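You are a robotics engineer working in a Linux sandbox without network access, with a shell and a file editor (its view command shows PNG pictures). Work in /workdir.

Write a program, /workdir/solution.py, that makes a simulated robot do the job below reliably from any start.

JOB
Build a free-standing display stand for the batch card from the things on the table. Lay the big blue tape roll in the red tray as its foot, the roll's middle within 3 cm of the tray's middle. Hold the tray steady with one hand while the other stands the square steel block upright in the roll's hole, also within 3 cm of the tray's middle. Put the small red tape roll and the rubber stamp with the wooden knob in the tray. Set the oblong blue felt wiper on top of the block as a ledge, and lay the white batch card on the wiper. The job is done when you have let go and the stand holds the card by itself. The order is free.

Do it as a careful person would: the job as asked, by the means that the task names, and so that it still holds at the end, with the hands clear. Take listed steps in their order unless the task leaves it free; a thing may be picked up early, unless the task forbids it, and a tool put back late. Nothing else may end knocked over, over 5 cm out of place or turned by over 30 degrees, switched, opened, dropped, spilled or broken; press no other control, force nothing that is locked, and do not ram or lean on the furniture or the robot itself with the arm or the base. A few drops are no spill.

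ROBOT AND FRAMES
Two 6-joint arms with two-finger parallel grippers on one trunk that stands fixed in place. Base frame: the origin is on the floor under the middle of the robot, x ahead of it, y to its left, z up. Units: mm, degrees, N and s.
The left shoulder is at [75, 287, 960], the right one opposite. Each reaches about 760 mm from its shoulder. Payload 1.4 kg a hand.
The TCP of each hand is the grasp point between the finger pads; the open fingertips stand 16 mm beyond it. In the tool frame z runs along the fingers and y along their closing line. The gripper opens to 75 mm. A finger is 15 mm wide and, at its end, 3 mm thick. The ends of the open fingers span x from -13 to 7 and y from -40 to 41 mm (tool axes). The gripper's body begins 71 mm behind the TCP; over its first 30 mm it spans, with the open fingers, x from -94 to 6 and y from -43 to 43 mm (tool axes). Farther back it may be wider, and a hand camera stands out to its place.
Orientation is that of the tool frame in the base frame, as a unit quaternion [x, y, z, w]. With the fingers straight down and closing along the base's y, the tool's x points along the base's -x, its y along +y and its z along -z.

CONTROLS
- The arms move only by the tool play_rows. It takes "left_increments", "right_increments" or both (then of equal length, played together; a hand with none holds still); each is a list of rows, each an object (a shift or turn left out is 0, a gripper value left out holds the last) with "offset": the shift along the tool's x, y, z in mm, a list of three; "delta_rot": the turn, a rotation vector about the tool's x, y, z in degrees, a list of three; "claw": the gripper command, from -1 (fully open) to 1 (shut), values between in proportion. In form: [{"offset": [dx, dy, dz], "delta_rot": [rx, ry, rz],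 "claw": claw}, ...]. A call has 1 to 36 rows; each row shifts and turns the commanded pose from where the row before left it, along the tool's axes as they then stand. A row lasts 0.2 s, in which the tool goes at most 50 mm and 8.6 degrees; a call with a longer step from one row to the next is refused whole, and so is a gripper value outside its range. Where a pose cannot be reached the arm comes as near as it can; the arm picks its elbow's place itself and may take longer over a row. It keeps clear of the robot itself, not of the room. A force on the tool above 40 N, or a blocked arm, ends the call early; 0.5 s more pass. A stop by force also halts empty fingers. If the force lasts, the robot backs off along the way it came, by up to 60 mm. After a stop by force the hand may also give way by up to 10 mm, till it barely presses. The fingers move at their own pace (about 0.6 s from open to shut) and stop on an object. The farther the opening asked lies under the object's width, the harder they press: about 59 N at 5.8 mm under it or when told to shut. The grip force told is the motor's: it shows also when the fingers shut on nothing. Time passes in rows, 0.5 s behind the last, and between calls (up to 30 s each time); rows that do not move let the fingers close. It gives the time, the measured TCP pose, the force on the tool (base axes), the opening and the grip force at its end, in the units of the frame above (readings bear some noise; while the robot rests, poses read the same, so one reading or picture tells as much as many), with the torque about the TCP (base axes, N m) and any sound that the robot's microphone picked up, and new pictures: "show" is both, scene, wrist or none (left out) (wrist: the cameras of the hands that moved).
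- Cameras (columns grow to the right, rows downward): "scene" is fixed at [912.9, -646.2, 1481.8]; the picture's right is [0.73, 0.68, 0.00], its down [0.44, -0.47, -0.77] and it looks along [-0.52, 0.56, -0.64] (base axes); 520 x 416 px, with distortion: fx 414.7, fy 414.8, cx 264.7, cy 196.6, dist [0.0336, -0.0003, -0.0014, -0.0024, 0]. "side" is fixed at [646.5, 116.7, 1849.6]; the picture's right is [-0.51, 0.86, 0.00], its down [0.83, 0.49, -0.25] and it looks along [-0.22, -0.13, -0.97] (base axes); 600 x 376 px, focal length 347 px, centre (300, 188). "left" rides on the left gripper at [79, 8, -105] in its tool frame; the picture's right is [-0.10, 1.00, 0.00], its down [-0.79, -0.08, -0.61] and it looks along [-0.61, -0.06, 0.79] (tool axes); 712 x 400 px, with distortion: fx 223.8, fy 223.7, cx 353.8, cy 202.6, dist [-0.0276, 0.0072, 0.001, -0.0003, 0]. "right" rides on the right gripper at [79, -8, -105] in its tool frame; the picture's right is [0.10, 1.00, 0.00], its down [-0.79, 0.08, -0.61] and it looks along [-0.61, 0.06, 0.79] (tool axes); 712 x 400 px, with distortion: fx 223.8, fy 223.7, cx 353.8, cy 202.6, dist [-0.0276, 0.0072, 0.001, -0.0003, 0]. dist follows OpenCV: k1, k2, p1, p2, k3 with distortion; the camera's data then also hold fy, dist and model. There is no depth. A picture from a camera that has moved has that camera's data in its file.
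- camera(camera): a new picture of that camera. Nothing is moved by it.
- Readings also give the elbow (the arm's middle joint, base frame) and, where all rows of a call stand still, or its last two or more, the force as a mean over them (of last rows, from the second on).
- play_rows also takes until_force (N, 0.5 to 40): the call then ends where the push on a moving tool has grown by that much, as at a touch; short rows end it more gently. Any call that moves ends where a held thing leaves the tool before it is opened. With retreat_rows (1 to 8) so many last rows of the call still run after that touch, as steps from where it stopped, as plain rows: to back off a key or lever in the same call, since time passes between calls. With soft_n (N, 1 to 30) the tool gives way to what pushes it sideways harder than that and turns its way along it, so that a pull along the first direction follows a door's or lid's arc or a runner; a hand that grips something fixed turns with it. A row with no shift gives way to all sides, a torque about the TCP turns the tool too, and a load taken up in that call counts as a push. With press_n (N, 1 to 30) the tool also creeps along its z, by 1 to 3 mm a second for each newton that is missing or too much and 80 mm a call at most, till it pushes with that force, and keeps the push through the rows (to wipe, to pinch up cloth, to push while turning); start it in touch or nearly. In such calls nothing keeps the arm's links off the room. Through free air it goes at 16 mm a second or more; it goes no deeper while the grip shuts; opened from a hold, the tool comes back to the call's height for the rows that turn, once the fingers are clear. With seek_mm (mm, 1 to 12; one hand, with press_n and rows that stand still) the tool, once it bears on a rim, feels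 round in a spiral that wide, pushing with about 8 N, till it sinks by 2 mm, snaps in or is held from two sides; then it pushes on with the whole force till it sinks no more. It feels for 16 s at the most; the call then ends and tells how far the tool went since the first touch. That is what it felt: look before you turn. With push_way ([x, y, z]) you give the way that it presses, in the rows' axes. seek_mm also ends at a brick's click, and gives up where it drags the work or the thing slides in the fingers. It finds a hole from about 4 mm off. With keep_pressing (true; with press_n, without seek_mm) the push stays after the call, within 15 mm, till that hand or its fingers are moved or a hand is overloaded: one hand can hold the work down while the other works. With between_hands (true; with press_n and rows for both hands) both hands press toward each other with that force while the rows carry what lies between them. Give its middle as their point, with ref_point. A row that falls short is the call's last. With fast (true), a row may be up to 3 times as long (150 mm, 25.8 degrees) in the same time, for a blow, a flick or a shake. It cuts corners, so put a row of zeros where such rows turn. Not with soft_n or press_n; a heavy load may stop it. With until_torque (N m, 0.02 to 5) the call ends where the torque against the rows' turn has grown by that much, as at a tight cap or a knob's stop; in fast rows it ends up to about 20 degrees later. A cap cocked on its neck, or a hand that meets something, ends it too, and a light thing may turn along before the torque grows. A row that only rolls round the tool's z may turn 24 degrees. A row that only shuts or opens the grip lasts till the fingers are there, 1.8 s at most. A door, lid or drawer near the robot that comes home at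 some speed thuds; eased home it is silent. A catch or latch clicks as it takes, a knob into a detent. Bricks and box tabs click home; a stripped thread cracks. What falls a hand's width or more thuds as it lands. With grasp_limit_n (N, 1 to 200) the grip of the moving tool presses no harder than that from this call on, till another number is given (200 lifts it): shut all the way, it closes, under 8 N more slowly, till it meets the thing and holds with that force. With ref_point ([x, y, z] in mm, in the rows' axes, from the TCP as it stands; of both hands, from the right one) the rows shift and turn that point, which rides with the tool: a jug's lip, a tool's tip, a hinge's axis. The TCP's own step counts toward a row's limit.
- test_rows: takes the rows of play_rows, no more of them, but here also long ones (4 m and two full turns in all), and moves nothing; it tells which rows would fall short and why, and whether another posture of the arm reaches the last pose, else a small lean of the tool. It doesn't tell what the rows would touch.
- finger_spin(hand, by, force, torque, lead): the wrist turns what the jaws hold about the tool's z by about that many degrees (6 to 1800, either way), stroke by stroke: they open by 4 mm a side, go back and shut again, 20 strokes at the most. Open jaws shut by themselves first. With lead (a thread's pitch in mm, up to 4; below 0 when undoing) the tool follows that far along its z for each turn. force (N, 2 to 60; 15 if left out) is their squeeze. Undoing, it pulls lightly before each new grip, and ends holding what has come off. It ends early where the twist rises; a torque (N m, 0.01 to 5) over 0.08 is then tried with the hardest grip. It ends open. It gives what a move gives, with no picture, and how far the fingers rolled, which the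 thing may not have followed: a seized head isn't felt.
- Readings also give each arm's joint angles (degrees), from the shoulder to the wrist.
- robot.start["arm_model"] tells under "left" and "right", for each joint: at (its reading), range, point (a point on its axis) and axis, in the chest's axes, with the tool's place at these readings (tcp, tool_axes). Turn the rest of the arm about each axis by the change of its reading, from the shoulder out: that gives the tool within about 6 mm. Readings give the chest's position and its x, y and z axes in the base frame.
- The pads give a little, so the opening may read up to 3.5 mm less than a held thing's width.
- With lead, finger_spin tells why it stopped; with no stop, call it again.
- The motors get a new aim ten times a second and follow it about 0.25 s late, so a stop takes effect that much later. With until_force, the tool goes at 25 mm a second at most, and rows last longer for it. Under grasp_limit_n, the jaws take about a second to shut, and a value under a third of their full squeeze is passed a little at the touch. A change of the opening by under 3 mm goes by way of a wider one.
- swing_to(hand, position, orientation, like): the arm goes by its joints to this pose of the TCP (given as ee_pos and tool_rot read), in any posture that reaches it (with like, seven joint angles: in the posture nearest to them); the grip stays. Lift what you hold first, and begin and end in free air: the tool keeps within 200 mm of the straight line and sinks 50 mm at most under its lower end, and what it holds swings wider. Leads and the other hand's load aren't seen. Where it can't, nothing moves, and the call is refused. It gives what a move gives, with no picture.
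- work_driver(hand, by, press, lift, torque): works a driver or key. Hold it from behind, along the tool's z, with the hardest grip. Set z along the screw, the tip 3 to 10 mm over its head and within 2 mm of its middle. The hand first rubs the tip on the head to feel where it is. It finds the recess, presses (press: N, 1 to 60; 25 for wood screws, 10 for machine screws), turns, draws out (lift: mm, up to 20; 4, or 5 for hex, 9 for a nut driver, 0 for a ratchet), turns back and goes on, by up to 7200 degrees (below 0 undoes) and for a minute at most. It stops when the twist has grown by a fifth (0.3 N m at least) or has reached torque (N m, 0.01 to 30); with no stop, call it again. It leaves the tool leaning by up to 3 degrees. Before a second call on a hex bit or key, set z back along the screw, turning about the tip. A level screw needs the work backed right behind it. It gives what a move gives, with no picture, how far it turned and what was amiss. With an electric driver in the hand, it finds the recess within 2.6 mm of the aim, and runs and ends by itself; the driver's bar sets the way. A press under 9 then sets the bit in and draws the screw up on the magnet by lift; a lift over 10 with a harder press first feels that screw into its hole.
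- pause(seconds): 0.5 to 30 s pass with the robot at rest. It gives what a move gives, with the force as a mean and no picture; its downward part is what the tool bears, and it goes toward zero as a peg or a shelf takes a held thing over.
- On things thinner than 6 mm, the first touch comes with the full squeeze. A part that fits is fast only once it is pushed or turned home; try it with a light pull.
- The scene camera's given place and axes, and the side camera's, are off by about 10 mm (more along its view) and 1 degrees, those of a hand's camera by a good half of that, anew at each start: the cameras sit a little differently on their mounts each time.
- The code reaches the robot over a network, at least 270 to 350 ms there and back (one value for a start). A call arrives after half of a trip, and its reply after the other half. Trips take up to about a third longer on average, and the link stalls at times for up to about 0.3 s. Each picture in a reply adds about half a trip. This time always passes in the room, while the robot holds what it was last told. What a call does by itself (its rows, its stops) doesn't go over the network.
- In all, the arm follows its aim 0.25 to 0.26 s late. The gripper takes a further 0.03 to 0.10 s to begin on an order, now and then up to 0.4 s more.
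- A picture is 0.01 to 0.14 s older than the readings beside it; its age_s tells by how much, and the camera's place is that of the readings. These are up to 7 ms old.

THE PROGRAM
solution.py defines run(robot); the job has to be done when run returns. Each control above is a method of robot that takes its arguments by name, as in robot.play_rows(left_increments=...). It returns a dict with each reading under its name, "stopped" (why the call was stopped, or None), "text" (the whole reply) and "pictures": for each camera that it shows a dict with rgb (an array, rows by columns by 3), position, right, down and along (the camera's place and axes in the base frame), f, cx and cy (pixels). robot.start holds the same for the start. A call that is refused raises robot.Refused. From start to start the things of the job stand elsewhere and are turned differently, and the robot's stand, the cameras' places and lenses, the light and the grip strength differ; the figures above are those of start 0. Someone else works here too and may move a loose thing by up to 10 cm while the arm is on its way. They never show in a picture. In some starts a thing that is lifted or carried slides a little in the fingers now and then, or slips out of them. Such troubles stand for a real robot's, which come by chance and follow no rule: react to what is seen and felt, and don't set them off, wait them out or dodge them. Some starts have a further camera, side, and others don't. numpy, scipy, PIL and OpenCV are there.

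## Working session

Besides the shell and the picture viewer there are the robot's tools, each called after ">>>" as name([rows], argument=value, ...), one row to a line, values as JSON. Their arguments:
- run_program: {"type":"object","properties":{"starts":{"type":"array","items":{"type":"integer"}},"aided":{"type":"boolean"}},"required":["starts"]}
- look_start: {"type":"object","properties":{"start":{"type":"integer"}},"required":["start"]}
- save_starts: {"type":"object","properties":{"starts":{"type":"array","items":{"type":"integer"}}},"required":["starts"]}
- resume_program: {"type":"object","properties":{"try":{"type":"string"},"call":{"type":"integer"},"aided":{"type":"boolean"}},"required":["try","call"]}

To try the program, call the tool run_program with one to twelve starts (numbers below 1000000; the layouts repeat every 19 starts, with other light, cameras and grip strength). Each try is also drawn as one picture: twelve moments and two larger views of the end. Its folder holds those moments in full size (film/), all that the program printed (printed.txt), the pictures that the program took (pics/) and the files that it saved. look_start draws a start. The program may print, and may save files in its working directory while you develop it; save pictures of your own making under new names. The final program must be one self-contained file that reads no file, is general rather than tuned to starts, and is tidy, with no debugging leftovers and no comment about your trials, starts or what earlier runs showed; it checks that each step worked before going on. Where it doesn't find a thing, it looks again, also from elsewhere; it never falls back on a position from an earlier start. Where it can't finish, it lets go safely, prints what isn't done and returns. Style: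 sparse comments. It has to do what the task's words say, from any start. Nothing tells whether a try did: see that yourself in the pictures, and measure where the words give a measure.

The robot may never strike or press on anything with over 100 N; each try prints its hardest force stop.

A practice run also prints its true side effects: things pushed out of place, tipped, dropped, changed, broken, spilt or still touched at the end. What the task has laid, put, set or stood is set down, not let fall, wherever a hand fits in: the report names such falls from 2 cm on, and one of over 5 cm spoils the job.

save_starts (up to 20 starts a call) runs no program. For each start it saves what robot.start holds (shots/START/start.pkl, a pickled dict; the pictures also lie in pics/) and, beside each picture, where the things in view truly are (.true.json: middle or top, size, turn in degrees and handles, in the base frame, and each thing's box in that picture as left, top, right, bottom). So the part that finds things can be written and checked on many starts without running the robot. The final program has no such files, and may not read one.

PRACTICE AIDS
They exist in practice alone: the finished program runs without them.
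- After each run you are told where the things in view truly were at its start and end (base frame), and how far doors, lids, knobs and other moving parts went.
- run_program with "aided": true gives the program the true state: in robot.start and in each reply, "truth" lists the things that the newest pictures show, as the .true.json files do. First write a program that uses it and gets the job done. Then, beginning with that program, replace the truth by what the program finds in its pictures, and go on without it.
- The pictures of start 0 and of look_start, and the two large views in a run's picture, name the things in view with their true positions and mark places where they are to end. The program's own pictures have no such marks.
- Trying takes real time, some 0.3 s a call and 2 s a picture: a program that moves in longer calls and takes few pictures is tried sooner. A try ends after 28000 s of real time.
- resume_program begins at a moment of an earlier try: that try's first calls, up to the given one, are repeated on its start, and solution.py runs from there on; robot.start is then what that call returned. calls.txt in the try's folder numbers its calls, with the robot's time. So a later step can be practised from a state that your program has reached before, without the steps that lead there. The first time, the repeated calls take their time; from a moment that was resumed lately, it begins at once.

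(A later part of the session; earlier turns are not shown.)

View /workdir/v/b.png

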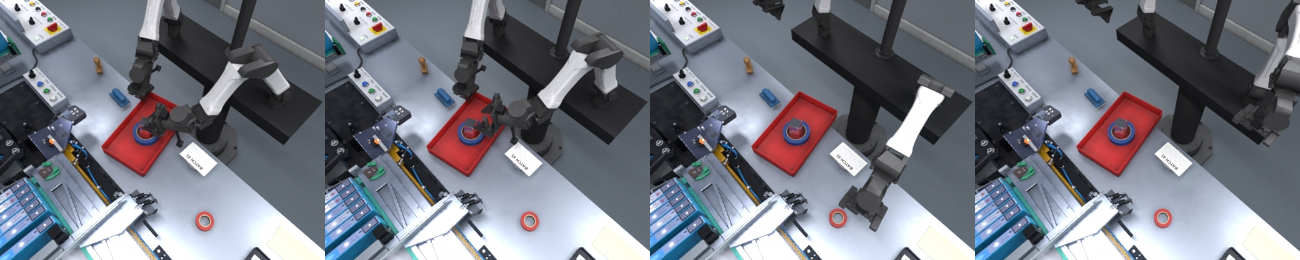

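>>> run_program(starts=[161,162,164,165,166,167,168,169,170,171,172,173])

```text
start 161: the program ran to its end; ended at 518 s after 246 calls; force stops 0; side effects: none; picture: runs/030_start161/film.png
truly, at the start (base frame, mm): masking tape middle [611.0, -321.0, 792.0], turned -21.0 degrees; reject tray middle [604.0, -62.0, 805.0], turned 87.0 degrees; height gauge block middle [555.0, 315.0, 825.0], turned 112.0 degrees; insulating tape middle [690.0, 389.0, 789.0], turned -119.0 degrees; rubber stamp middle [453.0, -511.0, 819.0], turned -82.0 degrees; felt wiper middle [441.0, -320.0, 801.0], turned -145.0 degrees; batch card middle [460.0, 240.0, 811.0], turned -90.0 degrees; thermal paste tub middle [460.0, 240.0, 795.0], turned -90.0 degrees; main switch middle [475.0, -757.0, 852.0], turned to 0.0 degrees (shut -90.0, open 0.0); feed start button middle [450.0, -830.0, 847.0], slid to -0.0 (shut 0.0, open 5.0)
truly, at the end (base frame, mm): masking tape middle [606.0, -60.0, 796.0], turned -14.0 degrees; reject tray middle [604.0, -62.0, 805.0], turned 87.0 degrees; height gauge block middle [608.0, -59.0, 829.0], turned 67.0 degrees; insulating tape middle [587.0, 48.0, 793.0], turned -115.0 degrees; rubber stamp middle [588.0, -169.0, 823.0], turned -23.0 degrees; felt wiper middle [609.0, -57.0, 896.0], turned -153.0 degrees; batch card middle [608.0, -57.0, 918.0], turned -73.0 degrees; thermal paste tub middle [460.0, 240.0, 795.0], turned -90.0 degrees; busbar middle [575.0, 613.0, 787.0], turned -87.0 degrees; main switch middle [475.0, -757.0, 852.0], turned to 0.0 degrees (shut -90.0, open 0.0)
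truly, parts that move: main switch turns from -90 (shut) to 0 (open) degrees: 0 at the start, 0 to 0 on the way, 0 at the end; feed start button slides from 0 (shut) to 5 (open) mm: -0 at the start, -0 to -0 on the way, -0 at the end; pusher back button slides from 0 (shut) to 5 (open) mm: -0 at the start, -0 to -0 on the way, -0 at the end; stack press button slides from 0 (shut) to 5 (open) mm: -0 at the start, -0 to -0 on the way, -0 at the end; cell call button slides from 0 (shut) to 5 (open) mm: -0 at the start, -0 to -0 on the way, -0 at the end; clamp switch turns from -45 (shut) to 45 (open) degrees: -45 at the start, -45 to -45 on the way, -45 at the end; feed speed switch turns from -45 (shut) to 45 (open) degrees: -45 at the start, -45 to -45 on the way, -45 at the end; middle cupboard right door turns from 0 (shut) to 110 (open) degrees: 0 at the start, 0 to 0 on the way, 0 at the end
Trouble: the block has left the fingers
The stand holds the card.

start 162: the program ran to its end; ended at 394 s after 199 calls; force stops 0; side effects: none; picture: runs/030_start162/film.png
truly, at the start (base frame, mm): masking tape middle [521.0, -396.0, 792.0], turned 91.0 degrees; reject tray middle [543.0, -87.0, 805.0], turned 104.0 degrees; height gauge block middle [506.0, 134.0, 825.0], turned -72.0 degrees; insulating tape middle [650.0, 302.0, 789.0], turned -68.0 degrees; rubber stamp middle [383.0, -571.0, 819.0], turned 125.0 degrees; felt wiper middle [379.0, -351.0, 801.0], turned 60.0 degrees; batch card middle [410.0, 190.0, 811.0], turned -90.0 degrees; thermal paste tub middle [410.0, 190.0, 795.0], turned -90.0 degrees; busbar middle [525.0, 563.0, 787.0], turned -87.0 degrees; main switch middle [425.0, -807.0, 852.0], turned to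 0.0 degrees (shut -90.0, open 0.0); busbar middle [573.0, 563.0, 787.0], turned -91.0 degrees
truly, at the end (base frame, mm): masking tape middle [543.0, -84.0, 796.0], turned 135.0 degrees; reject tray middle [543.0, -85.0, 805.0], turned 104.0 degrees; height gauge block middle [543.0, -84.0, 829.0], turned -131.0 degrees; insulating tape middle [559.0, 15.0, 793.0], turned -84.0 degrees; rubber stamp middle [535.0, -198.0, 823.0], turned -176.0 degrees; felt wiper middle [544.0, -82.0, 896.0], turned 33.0 degrees; batch card middle [545.0, -82.0, 918.0], turned -92.0 degrees; thermal paste tub middle [410.0, 190.0, 795.0], turned -90.0 degrees; busbar middle [525.0, 563.0, 787.0], turned -87.0 degrees; mica board middle [415.0, 690.0, 781.0], turned -88.0 degrees; busbar middle [525.0, 619.0, 787.0], turned -93.0 degrees; busbar middle [573.0, 563.0, 787.0], turned -91.0 degrees; busbar tray middle [550.0, 620.0, 790.0], turned -90.0 degrees; pusher back button middle [660.0, -430.0, 832.0], slid to -0.0 (shut 0.0, open 5.0); busbar middle [573.0, 619.0, 787.0], turned -94.0 degrees; busbar middle [525.0, 675.0, 787.0], turned -94.0 degrees
truly, parts that move: main switch turns from -90 (shut) to 0 (open) degrees: 0 at the start, 0 to 0 on the way, 0 at the end; pusher back button slides from 0 (shut) to 5 (open) mm: -0 at the start, -0 to -0 on the way, -0 at the end; stack press button slides from 0 (shut) to 5 (open) mm: -0 at the start, -0 to -0 on the way, -0 at the end; cell call button slides from 0 (shut) to 5 (open) mm: -0 at the start, -0 to -0 on the way, -0 at the end; clamp switch turns from -45 (shut) to 45 (open) degrees: -45 at the start, -45 to -45 on the way, -45 at the end; middle cupboard right door turns from 0 (shut) to 110 (open) degrees: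 0 at the start, 0 to 0 on the way, 0 at the end; stack pusher slides from 90 (shut) to -500 (open) mm: 0 at the start, 0 to 0 on the way, 0 at the end; feed speed switch turns from -45 (shut) to 45 (open) degrees: -45 at the start, -45 to -45 on the way, -45 at the end
The stand holds the card.

start 164: the program ran to its end; ended at 414 s after 208 calls; force stops 0; side effects: none; picture: runs/030_start164/film.png
truly, at the start (base frame, mm): masking tape middle [673.0, -347.0, 792.0], turned -9.0 degrees; reject tray middle [589.0, -141.0, 805.0], turned -8.0 degrees; height gauge block middle [676.0, 105.0, 825.0], turned -99.0 degrees; insulating tape middle [715.0, 231.0, 789.0], turned 105.0 degrees; rubber stamp middle [469.0, -570.0, 819.0], turned -147.0 degrees; felt wiper middle [536.0, -342.0, 801.0], turned -103.0 degrees; batch card middle [510.0, 190.0, 811.0], turned -90.0 degrees; thermal paste tub middle [510.0, 190.0, 795.0], turned -90.0 degrees
truly, at the end (base frame, mm): masking tape middle [594.0, -140.0, 796.0], turned -28.0 degrees; reject tray middle [590.0, -141.0, 805.0], turned -8.0 degrees; height gauge block middle [593.0, -140.0, 829.0], turned -118.0 degrees; insulating tape middle [500.0, -104.0, 793.0], turned 118.0 degrees; rubber stamp middle [500.0, -182.0, 823.0], turned -78.0 degrees; felt wiper middle [595.0, -139.0, 896.0], turned -158.0 degrees; batch card middle [593.0, -142.0, 918.0], turned -89.0 degrees; thermal paste tub middle [510.0, 190.0, 795.0], turned -90.0 degrees; mica board middle [515.0, 690.0, 781.0], turned -88.0 degrees
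truly, parts that move: pusher back button slides from 0 (shut) to 5 (open) mm: -0 at the start, -0 to -0 on the way, -0 at the end; stack press button slides from 0 (shut) to 5 (open) mm: -0 at the start, -0 to -0 on the way, -0 at the end; cell call button slides from 0 (shut) to 5 (open) mm: -0 at the start, -0 to -0 on the way, -0 at the end; clamp switch turns from -45 (shut) to 45 (open) degrees: -45 at the start, -45 to -45 on the way, -45 at the end; main switch turns from -90 (shut) to 0 (open) degrees: 0 at the start, 0 to 0 on the way, 0 at the end; middle cupboard right door turns from 0 (shut) to 110 (open) degrees: 0 at the start, 0 to 0 on the way, 0 at the end; middle cupboard left door turns from 0 (shut) to 110 (open) degrees: 0 at the start, 0 to 0 on the way, 0 at the end; stack pusher slides from 90 (shut) to -500 (open) mm: 0 at the start, 0 to 0 on the way, 0 at the end
The stand holds the card.

start 165: the program ran to its end; ended at 399 s after 212 calls; force stops 0; side effects: none; picture: runs/030_start165/film.png
truly, at the start (base frame, mm): masking tape middle [581.0, -288.0, 792.0], turned 86.0 degrees; reject tray middle [543.0, -65.0, 805.0], turned -179.0 degrees; height gauge block middle [605.0, 232.0, 825.0], turned -180.0 degrees; insulating tape middle [605.0, 462.0, 789.0], turned 123.0 degrees; rubber stamp middle [557.0, -434.0, 819.0], turned 104.0 degrees; felt wiper middle [454.0, -216.0, 801.0], turned -1.0 degrees; batch card middle [460.0, 290.0, 811.0], turned -90.0 degrees; main switch middle [475.0, -707.0, 852.0], turned to 0.0 degrees (shut -90.0, open 0.0); thermal paste tub middle [460.0, 290.0, 795.0], turned -90.0 degrees; feed start button middle [450.0, -780.0, 847.0], slid to -0.0 (shut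 0.0, open 5.0)
truly, at the end (base frame, mm): masking tape middle [545.0, -65.0, 796.0], turned 100.0 degrees; reject tray middle [543.0, -65.0, 805.0], turned -179.0 degrees; height gauge block middle [547.0, -63.0, 829.0], turned 132.0 degrees; insulating tape middle [446.0, -32.0, 793.0], turned 45.0 degrees; rubber stamp middle [435.0, -109.0, 823.0], turned 152.0 degrees; felt wiper middle [547.0, -63.0, 896.0], turned 19.0 degrees; batch card middle [542.0, -67.0, 918.0], turned -86.0 degrees; thermal paste tub middle [460.0, 290.0, 795.0], turned -90.0 degrees; main switch middle [475.0, -707.0, 852.0], turned to 0.0 degrees (shut -90.0, open 0.0)
truly, parts that move: main switch turns from -90 (shut) to 0 (open) degrees: 0 at the start, 0 to 0 on the way, 0 at the end; feed start button slides from 0 (shut) to 5 (open) mm: -0 at the start, -0 to -0 on the way, -0 at the end; pusher back button slides from 0 (shut) to 5 (open) mm: -0 at the start, -0 to -0 on the way, -0 at the end; stack press button slides from 0 (shut) to 5 (open) mm: -0 at the start, -0 to -0 on the way, -0 at the end; cell call button slides from 0 (shut) to 5 (open) mm: -0 at the start, -0 to -0 on the way, -0 at the end; clamp switch turns from -45 (shut) to 45 (open) degrees: -45 at the start, -45 to -45 on the way, -45 at the end; feed speed switch turns from -45 (shut) to 45 (open) degrees: -45 at the start, -45 to -45 on the way, -45 at the end; feed stop button slides from 0 (shut) to 5 (open) mm: -0 at the start, -0 to -0 on the way, -0 at the end
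The stand holds the card.

start 166: the program ran to its end; ended at 421 s after 212 calls; force stops 0; side effects: none; picture: runs/030_start166/film.png
truly, at the start (base frame, mm): masking tape middle [647.0, -306.0, 792.0], turned 26.0 degrees; reject tray middle [634.0, 12.0, 805.0], turned -100.0 degrees; height gauge block middle [632.0, 258.0, 825.0], turned 69.0 degrees; insulating tape middle [745.0, 415.0, 789.0], turned -93.0 degrees; rubber stamp middle [468.0, -465.0, 819.0], turned -173.0 degrees; felt wiper middle [496.0, -271.0, 801.0], turned 158.0 degrees; batch card middle [510.0, 290.0, 811.0], turned -90.0 degrees; thermal paste tub middle [510.0, 290.0, 795.0], turned -90.0 degrees; main switch middle [525.0, -707.0, 852.0], turned to 0.0 degrees (shut -90.0, open 0.0); feed start button middle [500.0, -780.0, 847.0], slid to -0.0 (shut 0.0, open 5.0)
truly, at the end (base frame, mm): masking tape middle [635.0, 16.0, 796.0], turned 30.0 degrees; reject tray middle [634.0, 12.0, 805.0], turned -99.0 degrees; height gauge block middle [634.0, 14.0, 829.0], turned 60.0 degrees; insulating tape middle [605.0, -97.0, 793.0], turned -133.0 degrees; rubber stamp middle [598.0, 112.0, 823.0], turned -99.0 degrees; felt wiper middle [638.0, 18.0, 896.0], turned -150.0 degrees; batch card middle [636.0, 17.0, 918.0], turned -76.0 degrees; thermal paste tub middle [510.0, 290.0, 795.0], turned -90.0 degrees; main switch middle [525.0, -707.0, 852.0], turned to 0.0 degrees (shut -90.0, open 0.0)
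truly, parts that move: main switch turns from -90 (shut) to 0 (open) degrees: 0 at the start, 0 to 0 on the way, 0 at the end; feed start button slides from 0 (shut) to 5 (open) mm: -0 at the start, -0 to -0 on the way, -0 at the end; pusher back button slides from 0 (shut) to 5 (open) mm: -0 at the start, -0 to -0 on the way, -0 at the end; stack press button slides from 0 (shut) to 5 (open) mm: -0 at the start, -0 to -0 on the way, -0 at the end; cell call button slides from 0 (shut) to 5 (open) mm: -0 at the start, -0 to -0 on the way, -0 at the end; clamp switch turns from -45 (shut) to 45 (open) degrees: -45 at the start, -45 to -45 on the way, -45 at the end; feed speed switch turns from -45 (shut) to 45 (open) degrees: -45 at the start, -45 to -45 on the way, -45 at the end; feed stop button slides from 0 (shut) to 5 (open) mm: -0 at the start, -0 to -0 on the way, -0 at the end
The stand holds the card.

start 167: the program ran to its end; ended at 486 s after 229 calls; force stops 0; side effects: none; picture: runs/030_start167/film.png
truly, at the start (base frame, mm): masking tape middle [547.0, -291.0, 792.0], turned -168.0 degrees; reject tray middle [505.0, -70.0, 805.0], turned -2.0 degrees; height gauge block middle [547.0, 230.0, 825.0], turned -19.0 degrees; insulating tape middle [467.0, 436.0, 789.0], turned 38.0 degrees; rubber stamp middle [512.0, -393.0, 819.0], turned 11.0 degrees; felt wiper middle [393.0, -278.0, 801.0], turned 143.0 degrees; batch card middle [410.0, 290.0, 811.0], turned -90.0 degrees; main switch middle [425.0, -707.0, 852.0], turned to 0.0 degrees (shut -90.0, open 0.0); thermal paste tub middle [410.0, 290.0, 795.0], turned -90.0 degrees; feed start button middle [400.0, -780.0, 847.0], slid to -0.0 (shut 0.0, open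 5.0); feed stop button middle [400.0, -840.0, 847.0], slid to -0.0 (shut 0.0, open 5.0); feed speed switch middle [480.0, -820.0, 853.0], turned to -45.0 degrees (shut -45.0, open 45.0); clamp switch middle [660.0, -508.0, 838.0], turned to -45.0 degrees (shut -45.0, open 45.0); cell call button middle [660.0, -440.0, 832.0], slid to -0.0 (shut 0.0, open 5.0)
truly, at the end (base frame, mm): masking tape middle [507.0, -70.0, 796.0], turned -166.0 degrees; reject tray middle [506.0, -69.0, 805.0], turned -2.0 degrees; height gauge block middle [512.0, -73.0, 829.0], turned -52.0 degrees; insulating tape middle [412.0, -30.0, 793.0], turned -37.0 degrees; rubber stamp middle [399.0, -103.0, 823.0], turned 60.0 degrees; felt wiper middle [512.0, -72.0, 896.0], turned -152.0 degrees; batch card middle [511.0, -74.0, 918.0], turned -97.0 degrees; thermal paste tub middle [410.0, 290.0, 795.0], turned -90.0 degrees; main switch middle [425.0, -707.0, 852.0], turned to 0.0 degrees (shut -90.0, open 0.0); stack press button middle [660.0, -385.0, 832.0], slid to -0.0 (shut 0.0, open 5.0); busbar middle [525.0, 663.0, 787.0], turned -87.0 degrees; cell call button middle [660.0, -440.0, 832.0], slid to -0.0 (shut 0.0, open 5.0); feed start button middle [400.0, -780.0, 847.0], slid to -0.0 (shut 0.0, open 5.0); pusher back button middle [660.0, -330.0, 832.0], slid to -0.0 (shut 0.0, open 5.0); clamp switch middle [660.0, -508.0, 838.0], turned to -45.0 degrees (shut -45.0, open 45.0)
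truly, parts that move: main switch turns from -90 (shut) to 0 (open) degrees: 0 at the start, 0 to 0 on the way, 0 at the end; feed start button slides from 0 (shut) to 5 (open) mm: -0 at the start, -0 to -0 on the way, -0 at the end; feed stop button slides from 0 (shut) to 5 (open) mm: -0 at the start, -0 to -0 on the way, -0 at the end; feed speed switch turns from -45 (shut) to 45 (open) degrees: -45 at the start, -45 to -45 on the way, -45 at the end; clamp switch turns from -45 (shut) to 45 (open) degrees: -45 at the start, -45 to -45 on the way, -45 at the end; cell call button slides from 0 (shut) to 5 (open) mm: -0 at the start, -0 to -0 on the way, -0 at the end; stack pusher slides from 90 (shut) to -500 (open) mm: 0 at the start, 0 to 0 on the way, 0 at the end; pusher back button slides from 0 (shut) to 5 (open) mm: -0 at the start, -0 to -0 on the way, -0 at the end
Trouble: stopped in row 19 (left hand): the held thing left the tool; the commanded pose is now the measured one
The stand holds the card.

start 168: the program ran to its end; ended at 410 s after 209 calls; force stops 0; side effects: none; picture: runs/030_start168/film.png
truly, at the start (base frame, mm): masking tape middle [625.0, -349.0, 792.0], turned -125.0 degrees; reject tray middle [580.0, 76.0, 805.0], turned -4.0 degrees; height gauge block middle [669.0, 240.0, 825.0], turned 148.0 degrees; insulating tape middle [663.0, 386.0, 789.0], turned 93.0 degrees; rubber stamp middle [541.0, -472.0, 819.0], turned -137.0 degrees; felt wiper middle [493.0, -283.0, 801.0], turned 71.0 degrees; batch card middle [510.0, 290.0, 811.0], turned -90.0 degrees; thermal paste tub middle [510.0, 290.0, 795.0], turned -90.0 degrees; main switch middle [525.0, -707.0, 852.0], turned to 0.0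 degrees (shut -90.0, open 0.0); feed start button middle [500.0, -780.0, 847.0], slid to -0.0 (shut 0.0, open 5.0)
truly, at the end (base frame, mm): masking tape middle [582.0, 76.0, 796.0], turned -72.0 degrees; reject tray middle [581.0, 76.0, 805.0], turned -5.0 degrees; height gauge block middle [581.0, 77.0, 829.0], turned 145.0 degrees; insulating tape middle [474.0, 108.0, 793.0], turned 88.0 degrees; rubber stamp middle [483.0, 32.0, 823.0], turned -95.0 degrees; felt wiper middle [579.0, 79.0, 896.0], turned 40.0 degrees; batch card middle [577.0, 77.0, 918.0], turned -86.0 degrees; thermal paste tub middle [510.0, 290.0, 795.0], turned -90.0 degrees; main switch middle [525.0, -707.0, 852.0], turned to 0.0 degrees (shut -90.0, open 0.0)
truly, parts that move: main switch turns from -90 (shut) to 0 (open) degrees: 0 at the start, 0 to 0 on the way, 0 at the end; feed start button slides from 0 (shut) to 5 (open) mm: -0 at the start, -0 to -0 on the way, -0 at the end; pusher back button slides from 0 (shut) to 5 (open) mm: -0 at the start, -0 to -0 on the way, -0 at the end; stack press button slides from 0 (shut) to 5 (open) mm: -0 at the start, -0 to -0 on the way, -0 at the end; cell call button slides from 0 (shut) to 5 (open) mm: -0 at the start, -0 to -0 on the way, -0 at the end; clamp switch turns from -45 (shut) to 45 (open) degrees: -45 at the start, -45 to -45 on the way, -45 at the end; feed stop button slides from 0 (shut) to 5 (open) mm: -0 at the start, -0 to -0 on the way, -0 at the end; feed speed switch turns from -45 (shut) to 45 (open) degrees: -45 at the start, -45 to -45 on the way, -45 at the end
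The stand holds the card.

start 169: the program ran to its end; ended at 476 s after 229 calls; force stops 0; side effects: none; picture: runs/030_start169/film.png
truly, at the start (base frame, mm): masking tape middle [603.0, -314.0, 792.0], turned 11.0 degrees; reject tray middle [552.0, -106.0, 805.0], turned 3.0 degrees; height gauge block middle [628.0, 138.0, 825.0], turned 179.0 degrees; insulating tape middle [663.0, 312.0, 789.0], turned -96.0 degrees; rubber stamp middle [561.0, -534.0, 819.0], turned 173.0 degrees; felt wiper middle [444.0, -336.0, 801.0], turned 36.0 degrees; batch card middle [460.0, 190.0, 811.0], turned -90.0 degrees; thermal paste tub middle [460.0, 190.0, 795.0], turned -90.0 degrees; main switch middle [475.0, -807.0, 852.0], turned to 0.0 degrees (shut -90.0, open 0.0)
truly, at the end (base frame, mm): masking tape middle [548.0, -103.0, 796.0], turned 92.0 degrees; reject tray middle [552.0, -106.0, 805.0], turned 4.0 degrees; height gauge block middle [549.0, -103.0, 829.0], turned 128.0 degrees; insulating tape middle [446.0, -89.0, 793.0], turned -102.0 degrees; rubber stamp middle [638.0, -151.0, 823.0], turned -136.0 degrees; felt wiper middle [550.0, -100.0, 896.0], turned 28.0 degrees; batch card middle [552.0, -98.0, 918.0], turned -87.0 degrees; thermal paste tub middle [460.0, 190.0, 795.0], turned -90.0 degrees; busbar middle [575.0, 563.0, 787.0], turned -87.0 degrees; mica board middle [465.0, 690.0, 781.0], turned -88.0 degrees; busbar middle [575.0, 619.0, 787.0], turned -93.0 degrees
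truly, parts that move: main switch turns from -90 (shut) to 0 (open) degrees: 0 at the start, 0 to 0 on the way, 0 at the end; pusher back button slides from 0 (shut) to 5 (open) mm: -0 at the start, -0 to -0 on the way, -0 at the end; stack press button slides from 0 (shut) to 5 (open) mm: -0 at the start, -0 to -0 on the way, -0 at the end; cell call button slides from 0 (shut) to 5 (open) mm: -0 at the start, -0 to -0 on the way, -0 at the end; clamp switch turns from -45 (shut) to 45 (open) degrees: -45 at the start, -45 to -45 on the way, -45 at the end; feed start button slides from 0 (shut) to 5 (open) mm: -0 at the start, -0 to -0 on the way, -0 at the end; middle cupboard right door turns from 0 (shut) to 110 (open) degrees: 0 at the start, 0 to 0 on the way, 0 at the end; stack pusher slides from 90 (shut) to -500 (open) mm: 0 at the start, 0 to 0 on the way, 0 at the end
Trouble: the blue roll is not seen where it was
The stand holds the card.

start 170: the program ran to its end; ended at 403 s after 208 calls; force stops 0; side effects: none; picture: runs/030_start170/film.png
truly, at the start (base frame, mm): masking tape middle [624.0, -301.0, 792.0], turned 107.0 degrees; reject tray middle [600.0, -39.0, 805.0], turned -35.0 degrees; height gauge block middle [643.0, 233.0, 825.0], turned 114.0 degrees; insulating tape middle [611.0, 390.0, 789.0], turned -29.0 degrees; rubber stamp middle [652.0, -442.0, 819.0], turned 148.0 degrees; felt wiper middle [485.0, -276.0, 801.0], turned -32.0 degrees; batch card middle [510.0, 240.0, 811.0], turned -90.0 degrees; thermal paste tub middle [510.0, 240.0, 795.0], turned -90.0 degrees; main switch middle [525.0, -757.0, 852.0], turned to 0.0 degrees (shut -90.0, open 0.0)
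truly, at the end (base frame, mm): masking tape middle [603.0, -37.0, 796.0], turned 141.0 degrees; reject tray middle [601.0, -39.0, 805.0], turned -35.0 degrees; height gauge block middle [604.0, -37.0, 829.0], turned 50.0 degrees; insulating tape middle [536.0, 53.0, 793.0], turned -65.0 degrees; rubber stamp middle [500.0, -13.0, 823.0], turned -147.0 degrees; felt wiper middle [604.0, -34.0, 896.0], turned 34.0 degrees; batch card middle [604.0, -34.0, 918.0], turned -76.0 degrees; thermal paste tub middle [510.0, 240.0, 795.0], turned -90.0 degrees
truly, parts that move: main switch turns from -90 (shut) to 0 (open) degrees: 0 at the start, 0 to 0 on the way, 0 at the end; pusher back button slides from 0 (shut) to 5 (open) mm: -0 at the start, -0 to -0 on the way, -0 at the end; stack press button slides from 0 (shut) to 5 (open) mm: -0 at the start, -0 to -0 on the way, -0 at the end; cell call button slides from 0 (shut) to 5 (open) mm: -0 at the start, -0 to -0 on the way, -0 at the end; clamp switch turns from -45 (shut) to 45 (open) degrees: -45 at the start, -45 to -45 on the way, -45 at the end; feed start button slides from 0 (shut) to 5 (open) mm: -0 at the start, -0 to -0 on the way, -0 at the end; middle cupboard right door turns from 0 (shut) to 110 (open) degrees: 0 at the start, 0 to 0 on the way, 0 at the end; middle cupboard left door turns from 0 (shut) to 110 (open) degrees: 0 at the start, 0 to 0 on the way, 0 at the end
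The stand holds the card.

start 171: the program ran to its end; ended at 405 s after 206 calls; force stops 0; side effects: none; picture: runs/030_start171/film.png
truly, at the start (base frame, mm): masking tape middle [611.0, -241.0, 792.0], turned -179.0 degrees; reject tray middle [560.0, 13.0, 805.0], turned -82.0 degrees; height gauge block middle [588.0, 223.0, 825.0], turned 178.0 degrees; insulating tape middle [644.0, 359.0, 789.0], turned -70.0 degrees; rubber stamp middle [483.0, -458.0, 819.0], turned -151.0 degrees; felt wiper middle [423.0, -301.0, 801.0], turned -92.0 degrees; batch card middle [460.0, 290.0, 811.0], turned -90.0 degrees; main switch middle [475.0, -707.0, 852.0], turned to 0.0 degrees (shut -90.0, open 0.0); thermal paste tub middle [460.0, 290.0, 795.0], turned -90.0 degrees; feed start button middle [450.0, -780.0, 847.0], slid to -0.0 (shut 0.0, open 5.0); feed stop button middle [450.0, -840.0, 847.0], slid to -0.0 (shut 0.0, open 5.0)
truly, at the end (base frame, mm): masking tape middle [563.0, 15.0, 796.0], turned -171.0 degrees; reject tray middle [560.0, 13.0, 805.0], turned -82.0 degrees; height gauge block middle [563.0, 15.0, 829.0], turned 138.0 degrees; insulating tape middle [519.0, 114.0, 793.0], turned -142.0 degrees; rubber stamp middle [553.0, -97.0, 823.0], turned -102.0 degrees; felt wiper middle [564.0, 18.0, 896.0], turned -147.0 degrees; batch card middle [563.0, 17.0, 918.0], turned -97.0 degrees; thermal paste tub middle [460.0, 290.0, 795.0], turned -90.0 degrees; main switch middle [475.0, -707.0, 852.0], turned to 0.0 degrees (shut -90.0, open 0.0)
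truly, parts that move: main switch turns from -90 (shut) to 0 (open) degrees: 0 at the start, 0 to 0 on the way, 0 at the end; feed start button slides from 0 (shut) to 5 (open) mm: -0 at the start, -0 to -0 on the way, -0 at the end; feed stop button slides from 0 (shut) to 5 (open) mm: -0 at the start, -0 to -0 on the way, -0 at the end; pusher back button slides from 0 (shut) to 5 (open) mm: -0 at the start, -0 to -0 on the way, -0 at the end; stack press button slides from 0 (shut) to 5 (open) mm: -0 at the start, -0 to -0 on the way, -0 at the end; cell call button slides from 0 (shut) to 5 (open) mm: -0 at the start, -0 to -0 on the way, -0 at the end; clamp switch turns from -45 (shut) to 45 (open) degrees: -45 at the start, -45 to -45 on the way, -45 at the end; feed speed switch turns from -45 (shut) to 45 (open) degrees: -45 at the start, -45 to -45 on the way, -45 at the end
The stand holds the card.

start 172: the program ran to its end; ended at 416 s after 209 calls; force stops 0; side effects: none; picture: runs/030_start172/film.png
truly, at the start (base frame, mm): masking tape middle [664.0, -271.0, 792.0], turned 107.0 degrees; reject tray middle [526.0, 3.0, 805.0], turned 84.0 degrees; height gauge block middle [645.0, 343.0, 825.0], turned 36.0 degrees; insulating tape middle [730.0, 404.0, 789.0], turned 55.0 degrees; rubber stamp middle [562.0, -434.0, 819.0], turned 45.0 degrees; felt wiper middle [505.0, -271.0, 801.0], turned -8.0 degrees; batch card middle [510.0, 290.0, 811.0], turned -90.0 degrees; thermal paste tub middle [510.0, 290.0, 795.0], turned -90.0 degrees; main switch middle [525.0, -707.0, 852.0], turned to 0.0 degrees (shut -90.0, open 0.0); feed start button middle [500.0, -780.0, 847.0], slid to -0.0 (shut 0.0, open 5.0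)
truly, at the end (base frame, mm): masking tape middle [522.0, 7.0, 796.0], turned 102.0 degrees; reject tray middle [526.0, 3.0, 805.0], turned 84.0 degrees; height gauge block middle [522.0, 6.0, 829.0], turned -41.0 degrees; insulating tape middle [503.0, -108.0, 793.0], turned 20.0 degrees; rubber stamp middle [488.0, 104.0, 823.0], turned 114.0 degrees; felt wiper middle [521.0, 7.0, 896.0], turned 43.0 degrees; batch card middle [520.0, 6.0, 918.0], turned -107.0 degrees; thermal paste tub middle [510.0, 290.0, 795.0], turned -90.0 degrees; main switch middle [525.0, -707.0, 852.0], turned to 0.0 degrees (shut -90.0, open 0.0)
truly, parts that move: main switch turns from -90 (shut) to 0 (open) degrees: 0 at the start, 0 to 0 on the way, 0 at the end; feed start button slides from 0 (shut) to 5 (open) mm: -0 at the start, -0 to -0 on the way, -0 at the end; pusher back button slides from 0 (shut) to 5 (open) mm: -0 at the start, -0 to -0 on the way, -0 at the end; stack press button slides from 0 (shut) to 5 (open) mm: -0 at the start, -0 to -0 on the way, -0 at the end; cell call button slides from 0 (shut) to 5 (open) mm: -0 at the start, -0 to -0 on the way, -0 at the end; clamp switch turns from -45 (shut) to 45 (open) degrees: -45 at the start, -45 to -45 on the way, -45 at the end; feed stop button slides from 0 (shut) to 5 (open) mm: -0 at the start, -0 to -0 on the way, -0 at the end; feed speed switch turns from -45 (shut) to 45 (open) degrees: -45 at the start, -45 to -45 on the way, -45 at the end
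The stand holds the card.

start 173: the program ran to its end; ended at 389 s after 204 calls; force stops 0; side effects: none; picture: runs/030_start173/film.png
truly, at the start (base frame, mm): masking tape middle [582.0, -204.0, 792.0], turned 76.0 degrees; reject tray middle [557.0, 23.0, 805.0], turned 17.0 degrees; height gauge block middle [659.0, 215.0, 825.0], turned -162.0 degrees; insulating tape middle [584.0, 295.0, 789.0], turned 72.0 degrees; rubber stamp middle [537.0, -365.0, 819.0], turned -119.0 degrees; felt wiper middle [464.0, -203.0, 801.0], turned -89.0 degrees; batch card middle [460.0, 290.0, 811.0], turned -90.0 degrees; thermal paste tub middle [460.0, 290.0, 795.0], turned -90.0 degrees; main switch middle [475.0, -707.0, 852.0], turned to 0.0 degrees (shut -90.0, open 0.0); feed start button middle [450.0, -780.0, 847.0], slid to -0.0 (shut 0.0, open 5.0)
truly, at the end (base frame, mm): masking tape middle [559.0, 25.0, 796.0], turned 88.0 degrees; reject tray middle [558.0, 24.0, 805.0], turned 17.0 degrees; height gauge block middle [563.0, 25.0, 829.0], turned 138.0 degrees; insulating tape middle [454.0, 32.0, 793.0], turned 31.0 degrees; rubber stamp middle [467.0, -43.0, 823.0], turned -74.0 degrees; felt wiper middle [563.0, 26.0, 896.0], turned -137.0 degrees; batch card middle [562.0, 25.0, 918.0], turned -102.0 degrees; thermal paste tub middle [460.0, 290.0, 795.0], turned -90.0 degrees; main switch middle [475.0, -707.0, 852.0], turned to 0.0 degrees (shut -90.0, open 0.0)
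truly, parts that move: main switch turns from -90 (shut) to 0 (open) degrees: 0 at the start, 0 to 0 on the way, 0 at the end; feed start button slides from 0 (shut) to 5 (open) mm: -0 at the start, -0 to -0 on the way, -0 at the end; pusher back button slides from 0 (shut) to 5 (open) mm: -0 at the start, -0 to -0 on the way, -0 at the end; stack press button slides from 0 (shut) to 5 (open) mm: -0 at the start, -0 to -0 on the way, -0 at the end; cell call button slides from 0 (shut) to 5 (open) mm: -0 at the start, -0 to -0 on the way, -0 at the end; clamp switch turns from -45 (shut) to 45 (open) degrees: -45 at the start, -45 to -45 on the way, -45 at the end; feed speed switch turns from -45 (shut) to 45 (open) degrees: -45 at the start, -45 to -45 on the way, -45 at the end; feed stop button slides from 0 (shut) to 5 (open) mm: -0 at the start, -0 to -0 on the way, -0 at the end
The stand holds the card.
```

```bash
cd /workdir; python - <<'EOF'
import cv2,glob,numpy as np
rows=[]
for s,a in ((161,1),(167,2),(169,0)):
    fs=sorted(glob.glob('/workdir/runs/030_start%d/pics/*scene.png'%s)); r=[]
    for f in fs[a:a+4]:
        im=cv2.resize(cv2.imread(f),(360,288)); cv2.putText(im,'%d %s'%(s,f[-13:-10]),(5,20),0,0.6,(0,255,255),2); r.append(im)
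    rows.append(np.hstack(r))
cv2.imwrite('/workdir/v/b.png',np.vstack(rows))
ims=[]
for d in sorted(glob.glob('/workdir/runs/030_*')):
    fs=sorted(glob.glob(d+'/pics/*scene.png')); im=cv2.resize(cv2.imread(fs[-1]),(325,260)); cv2.putText(im,d[-3:],(5,20),0,0.7,(0,255,255),2); ims.append(im)
cv2.imwrite('/workdir/v/a.png',np.vstack([np.hstack(ims[i:i+4]) for i in (0,4,8)]))
EOF
md5sum solution.py; tail -4 solution.py
```

```text
90acbe3b8bd778817d45b40df13a8e5b  solution.py


def run(robot):
    Job(robot).run()
```

View /workdir/v/b.png

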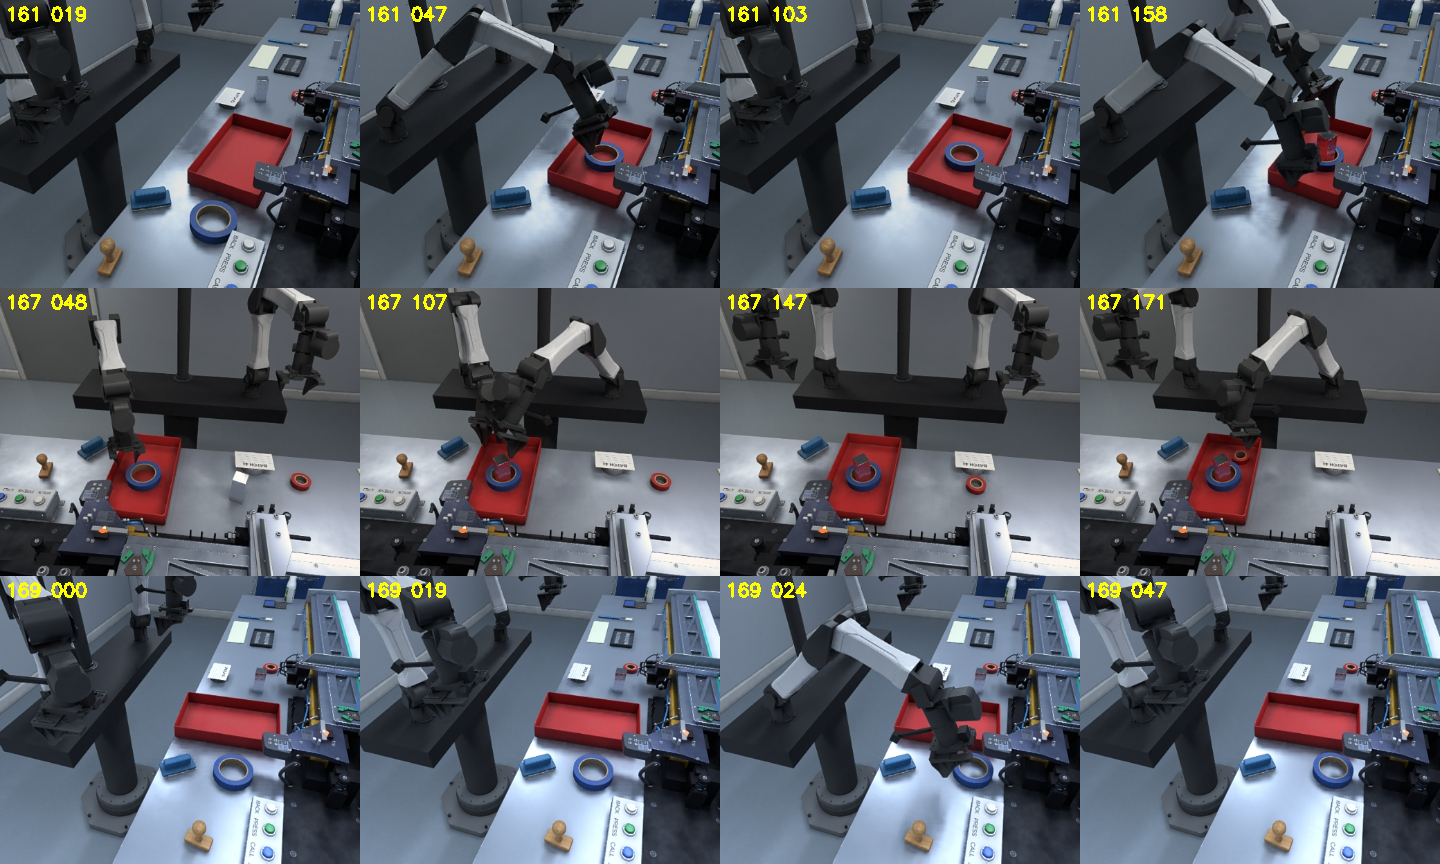

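View /workdir/v/a.png

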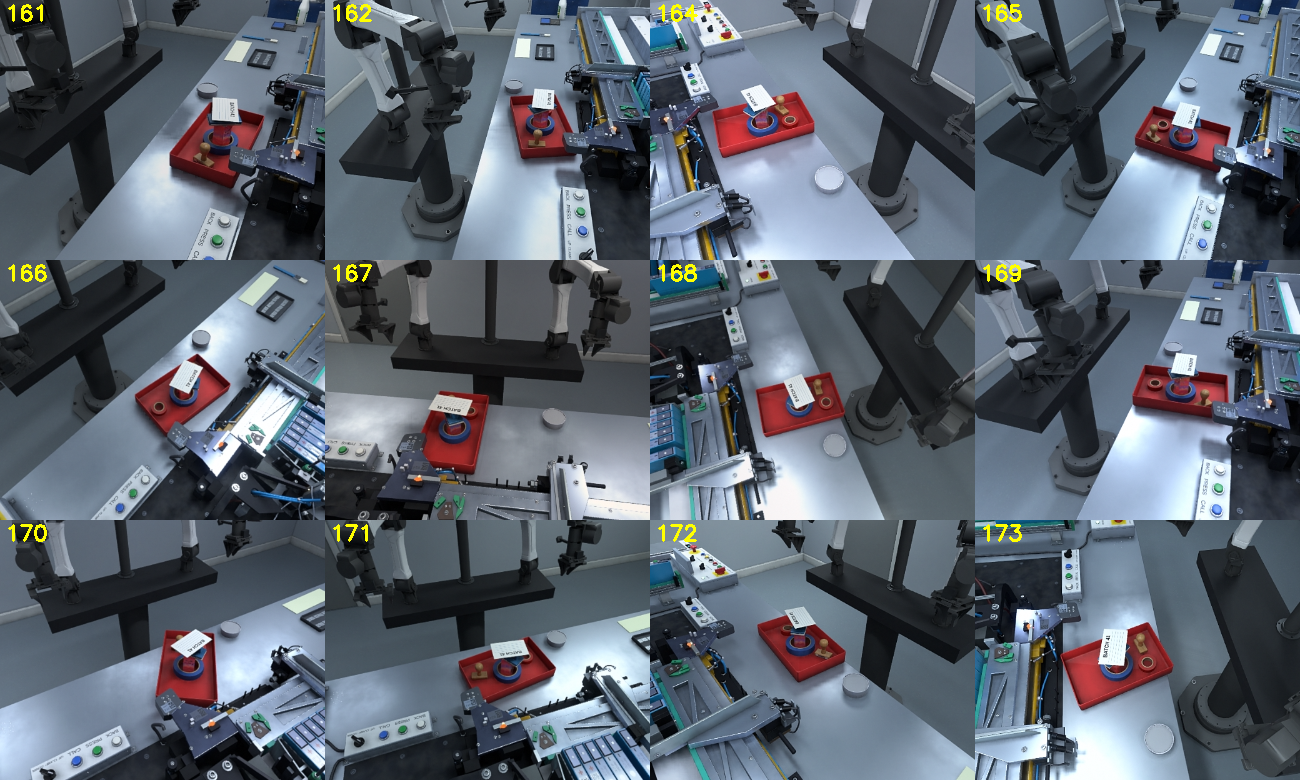

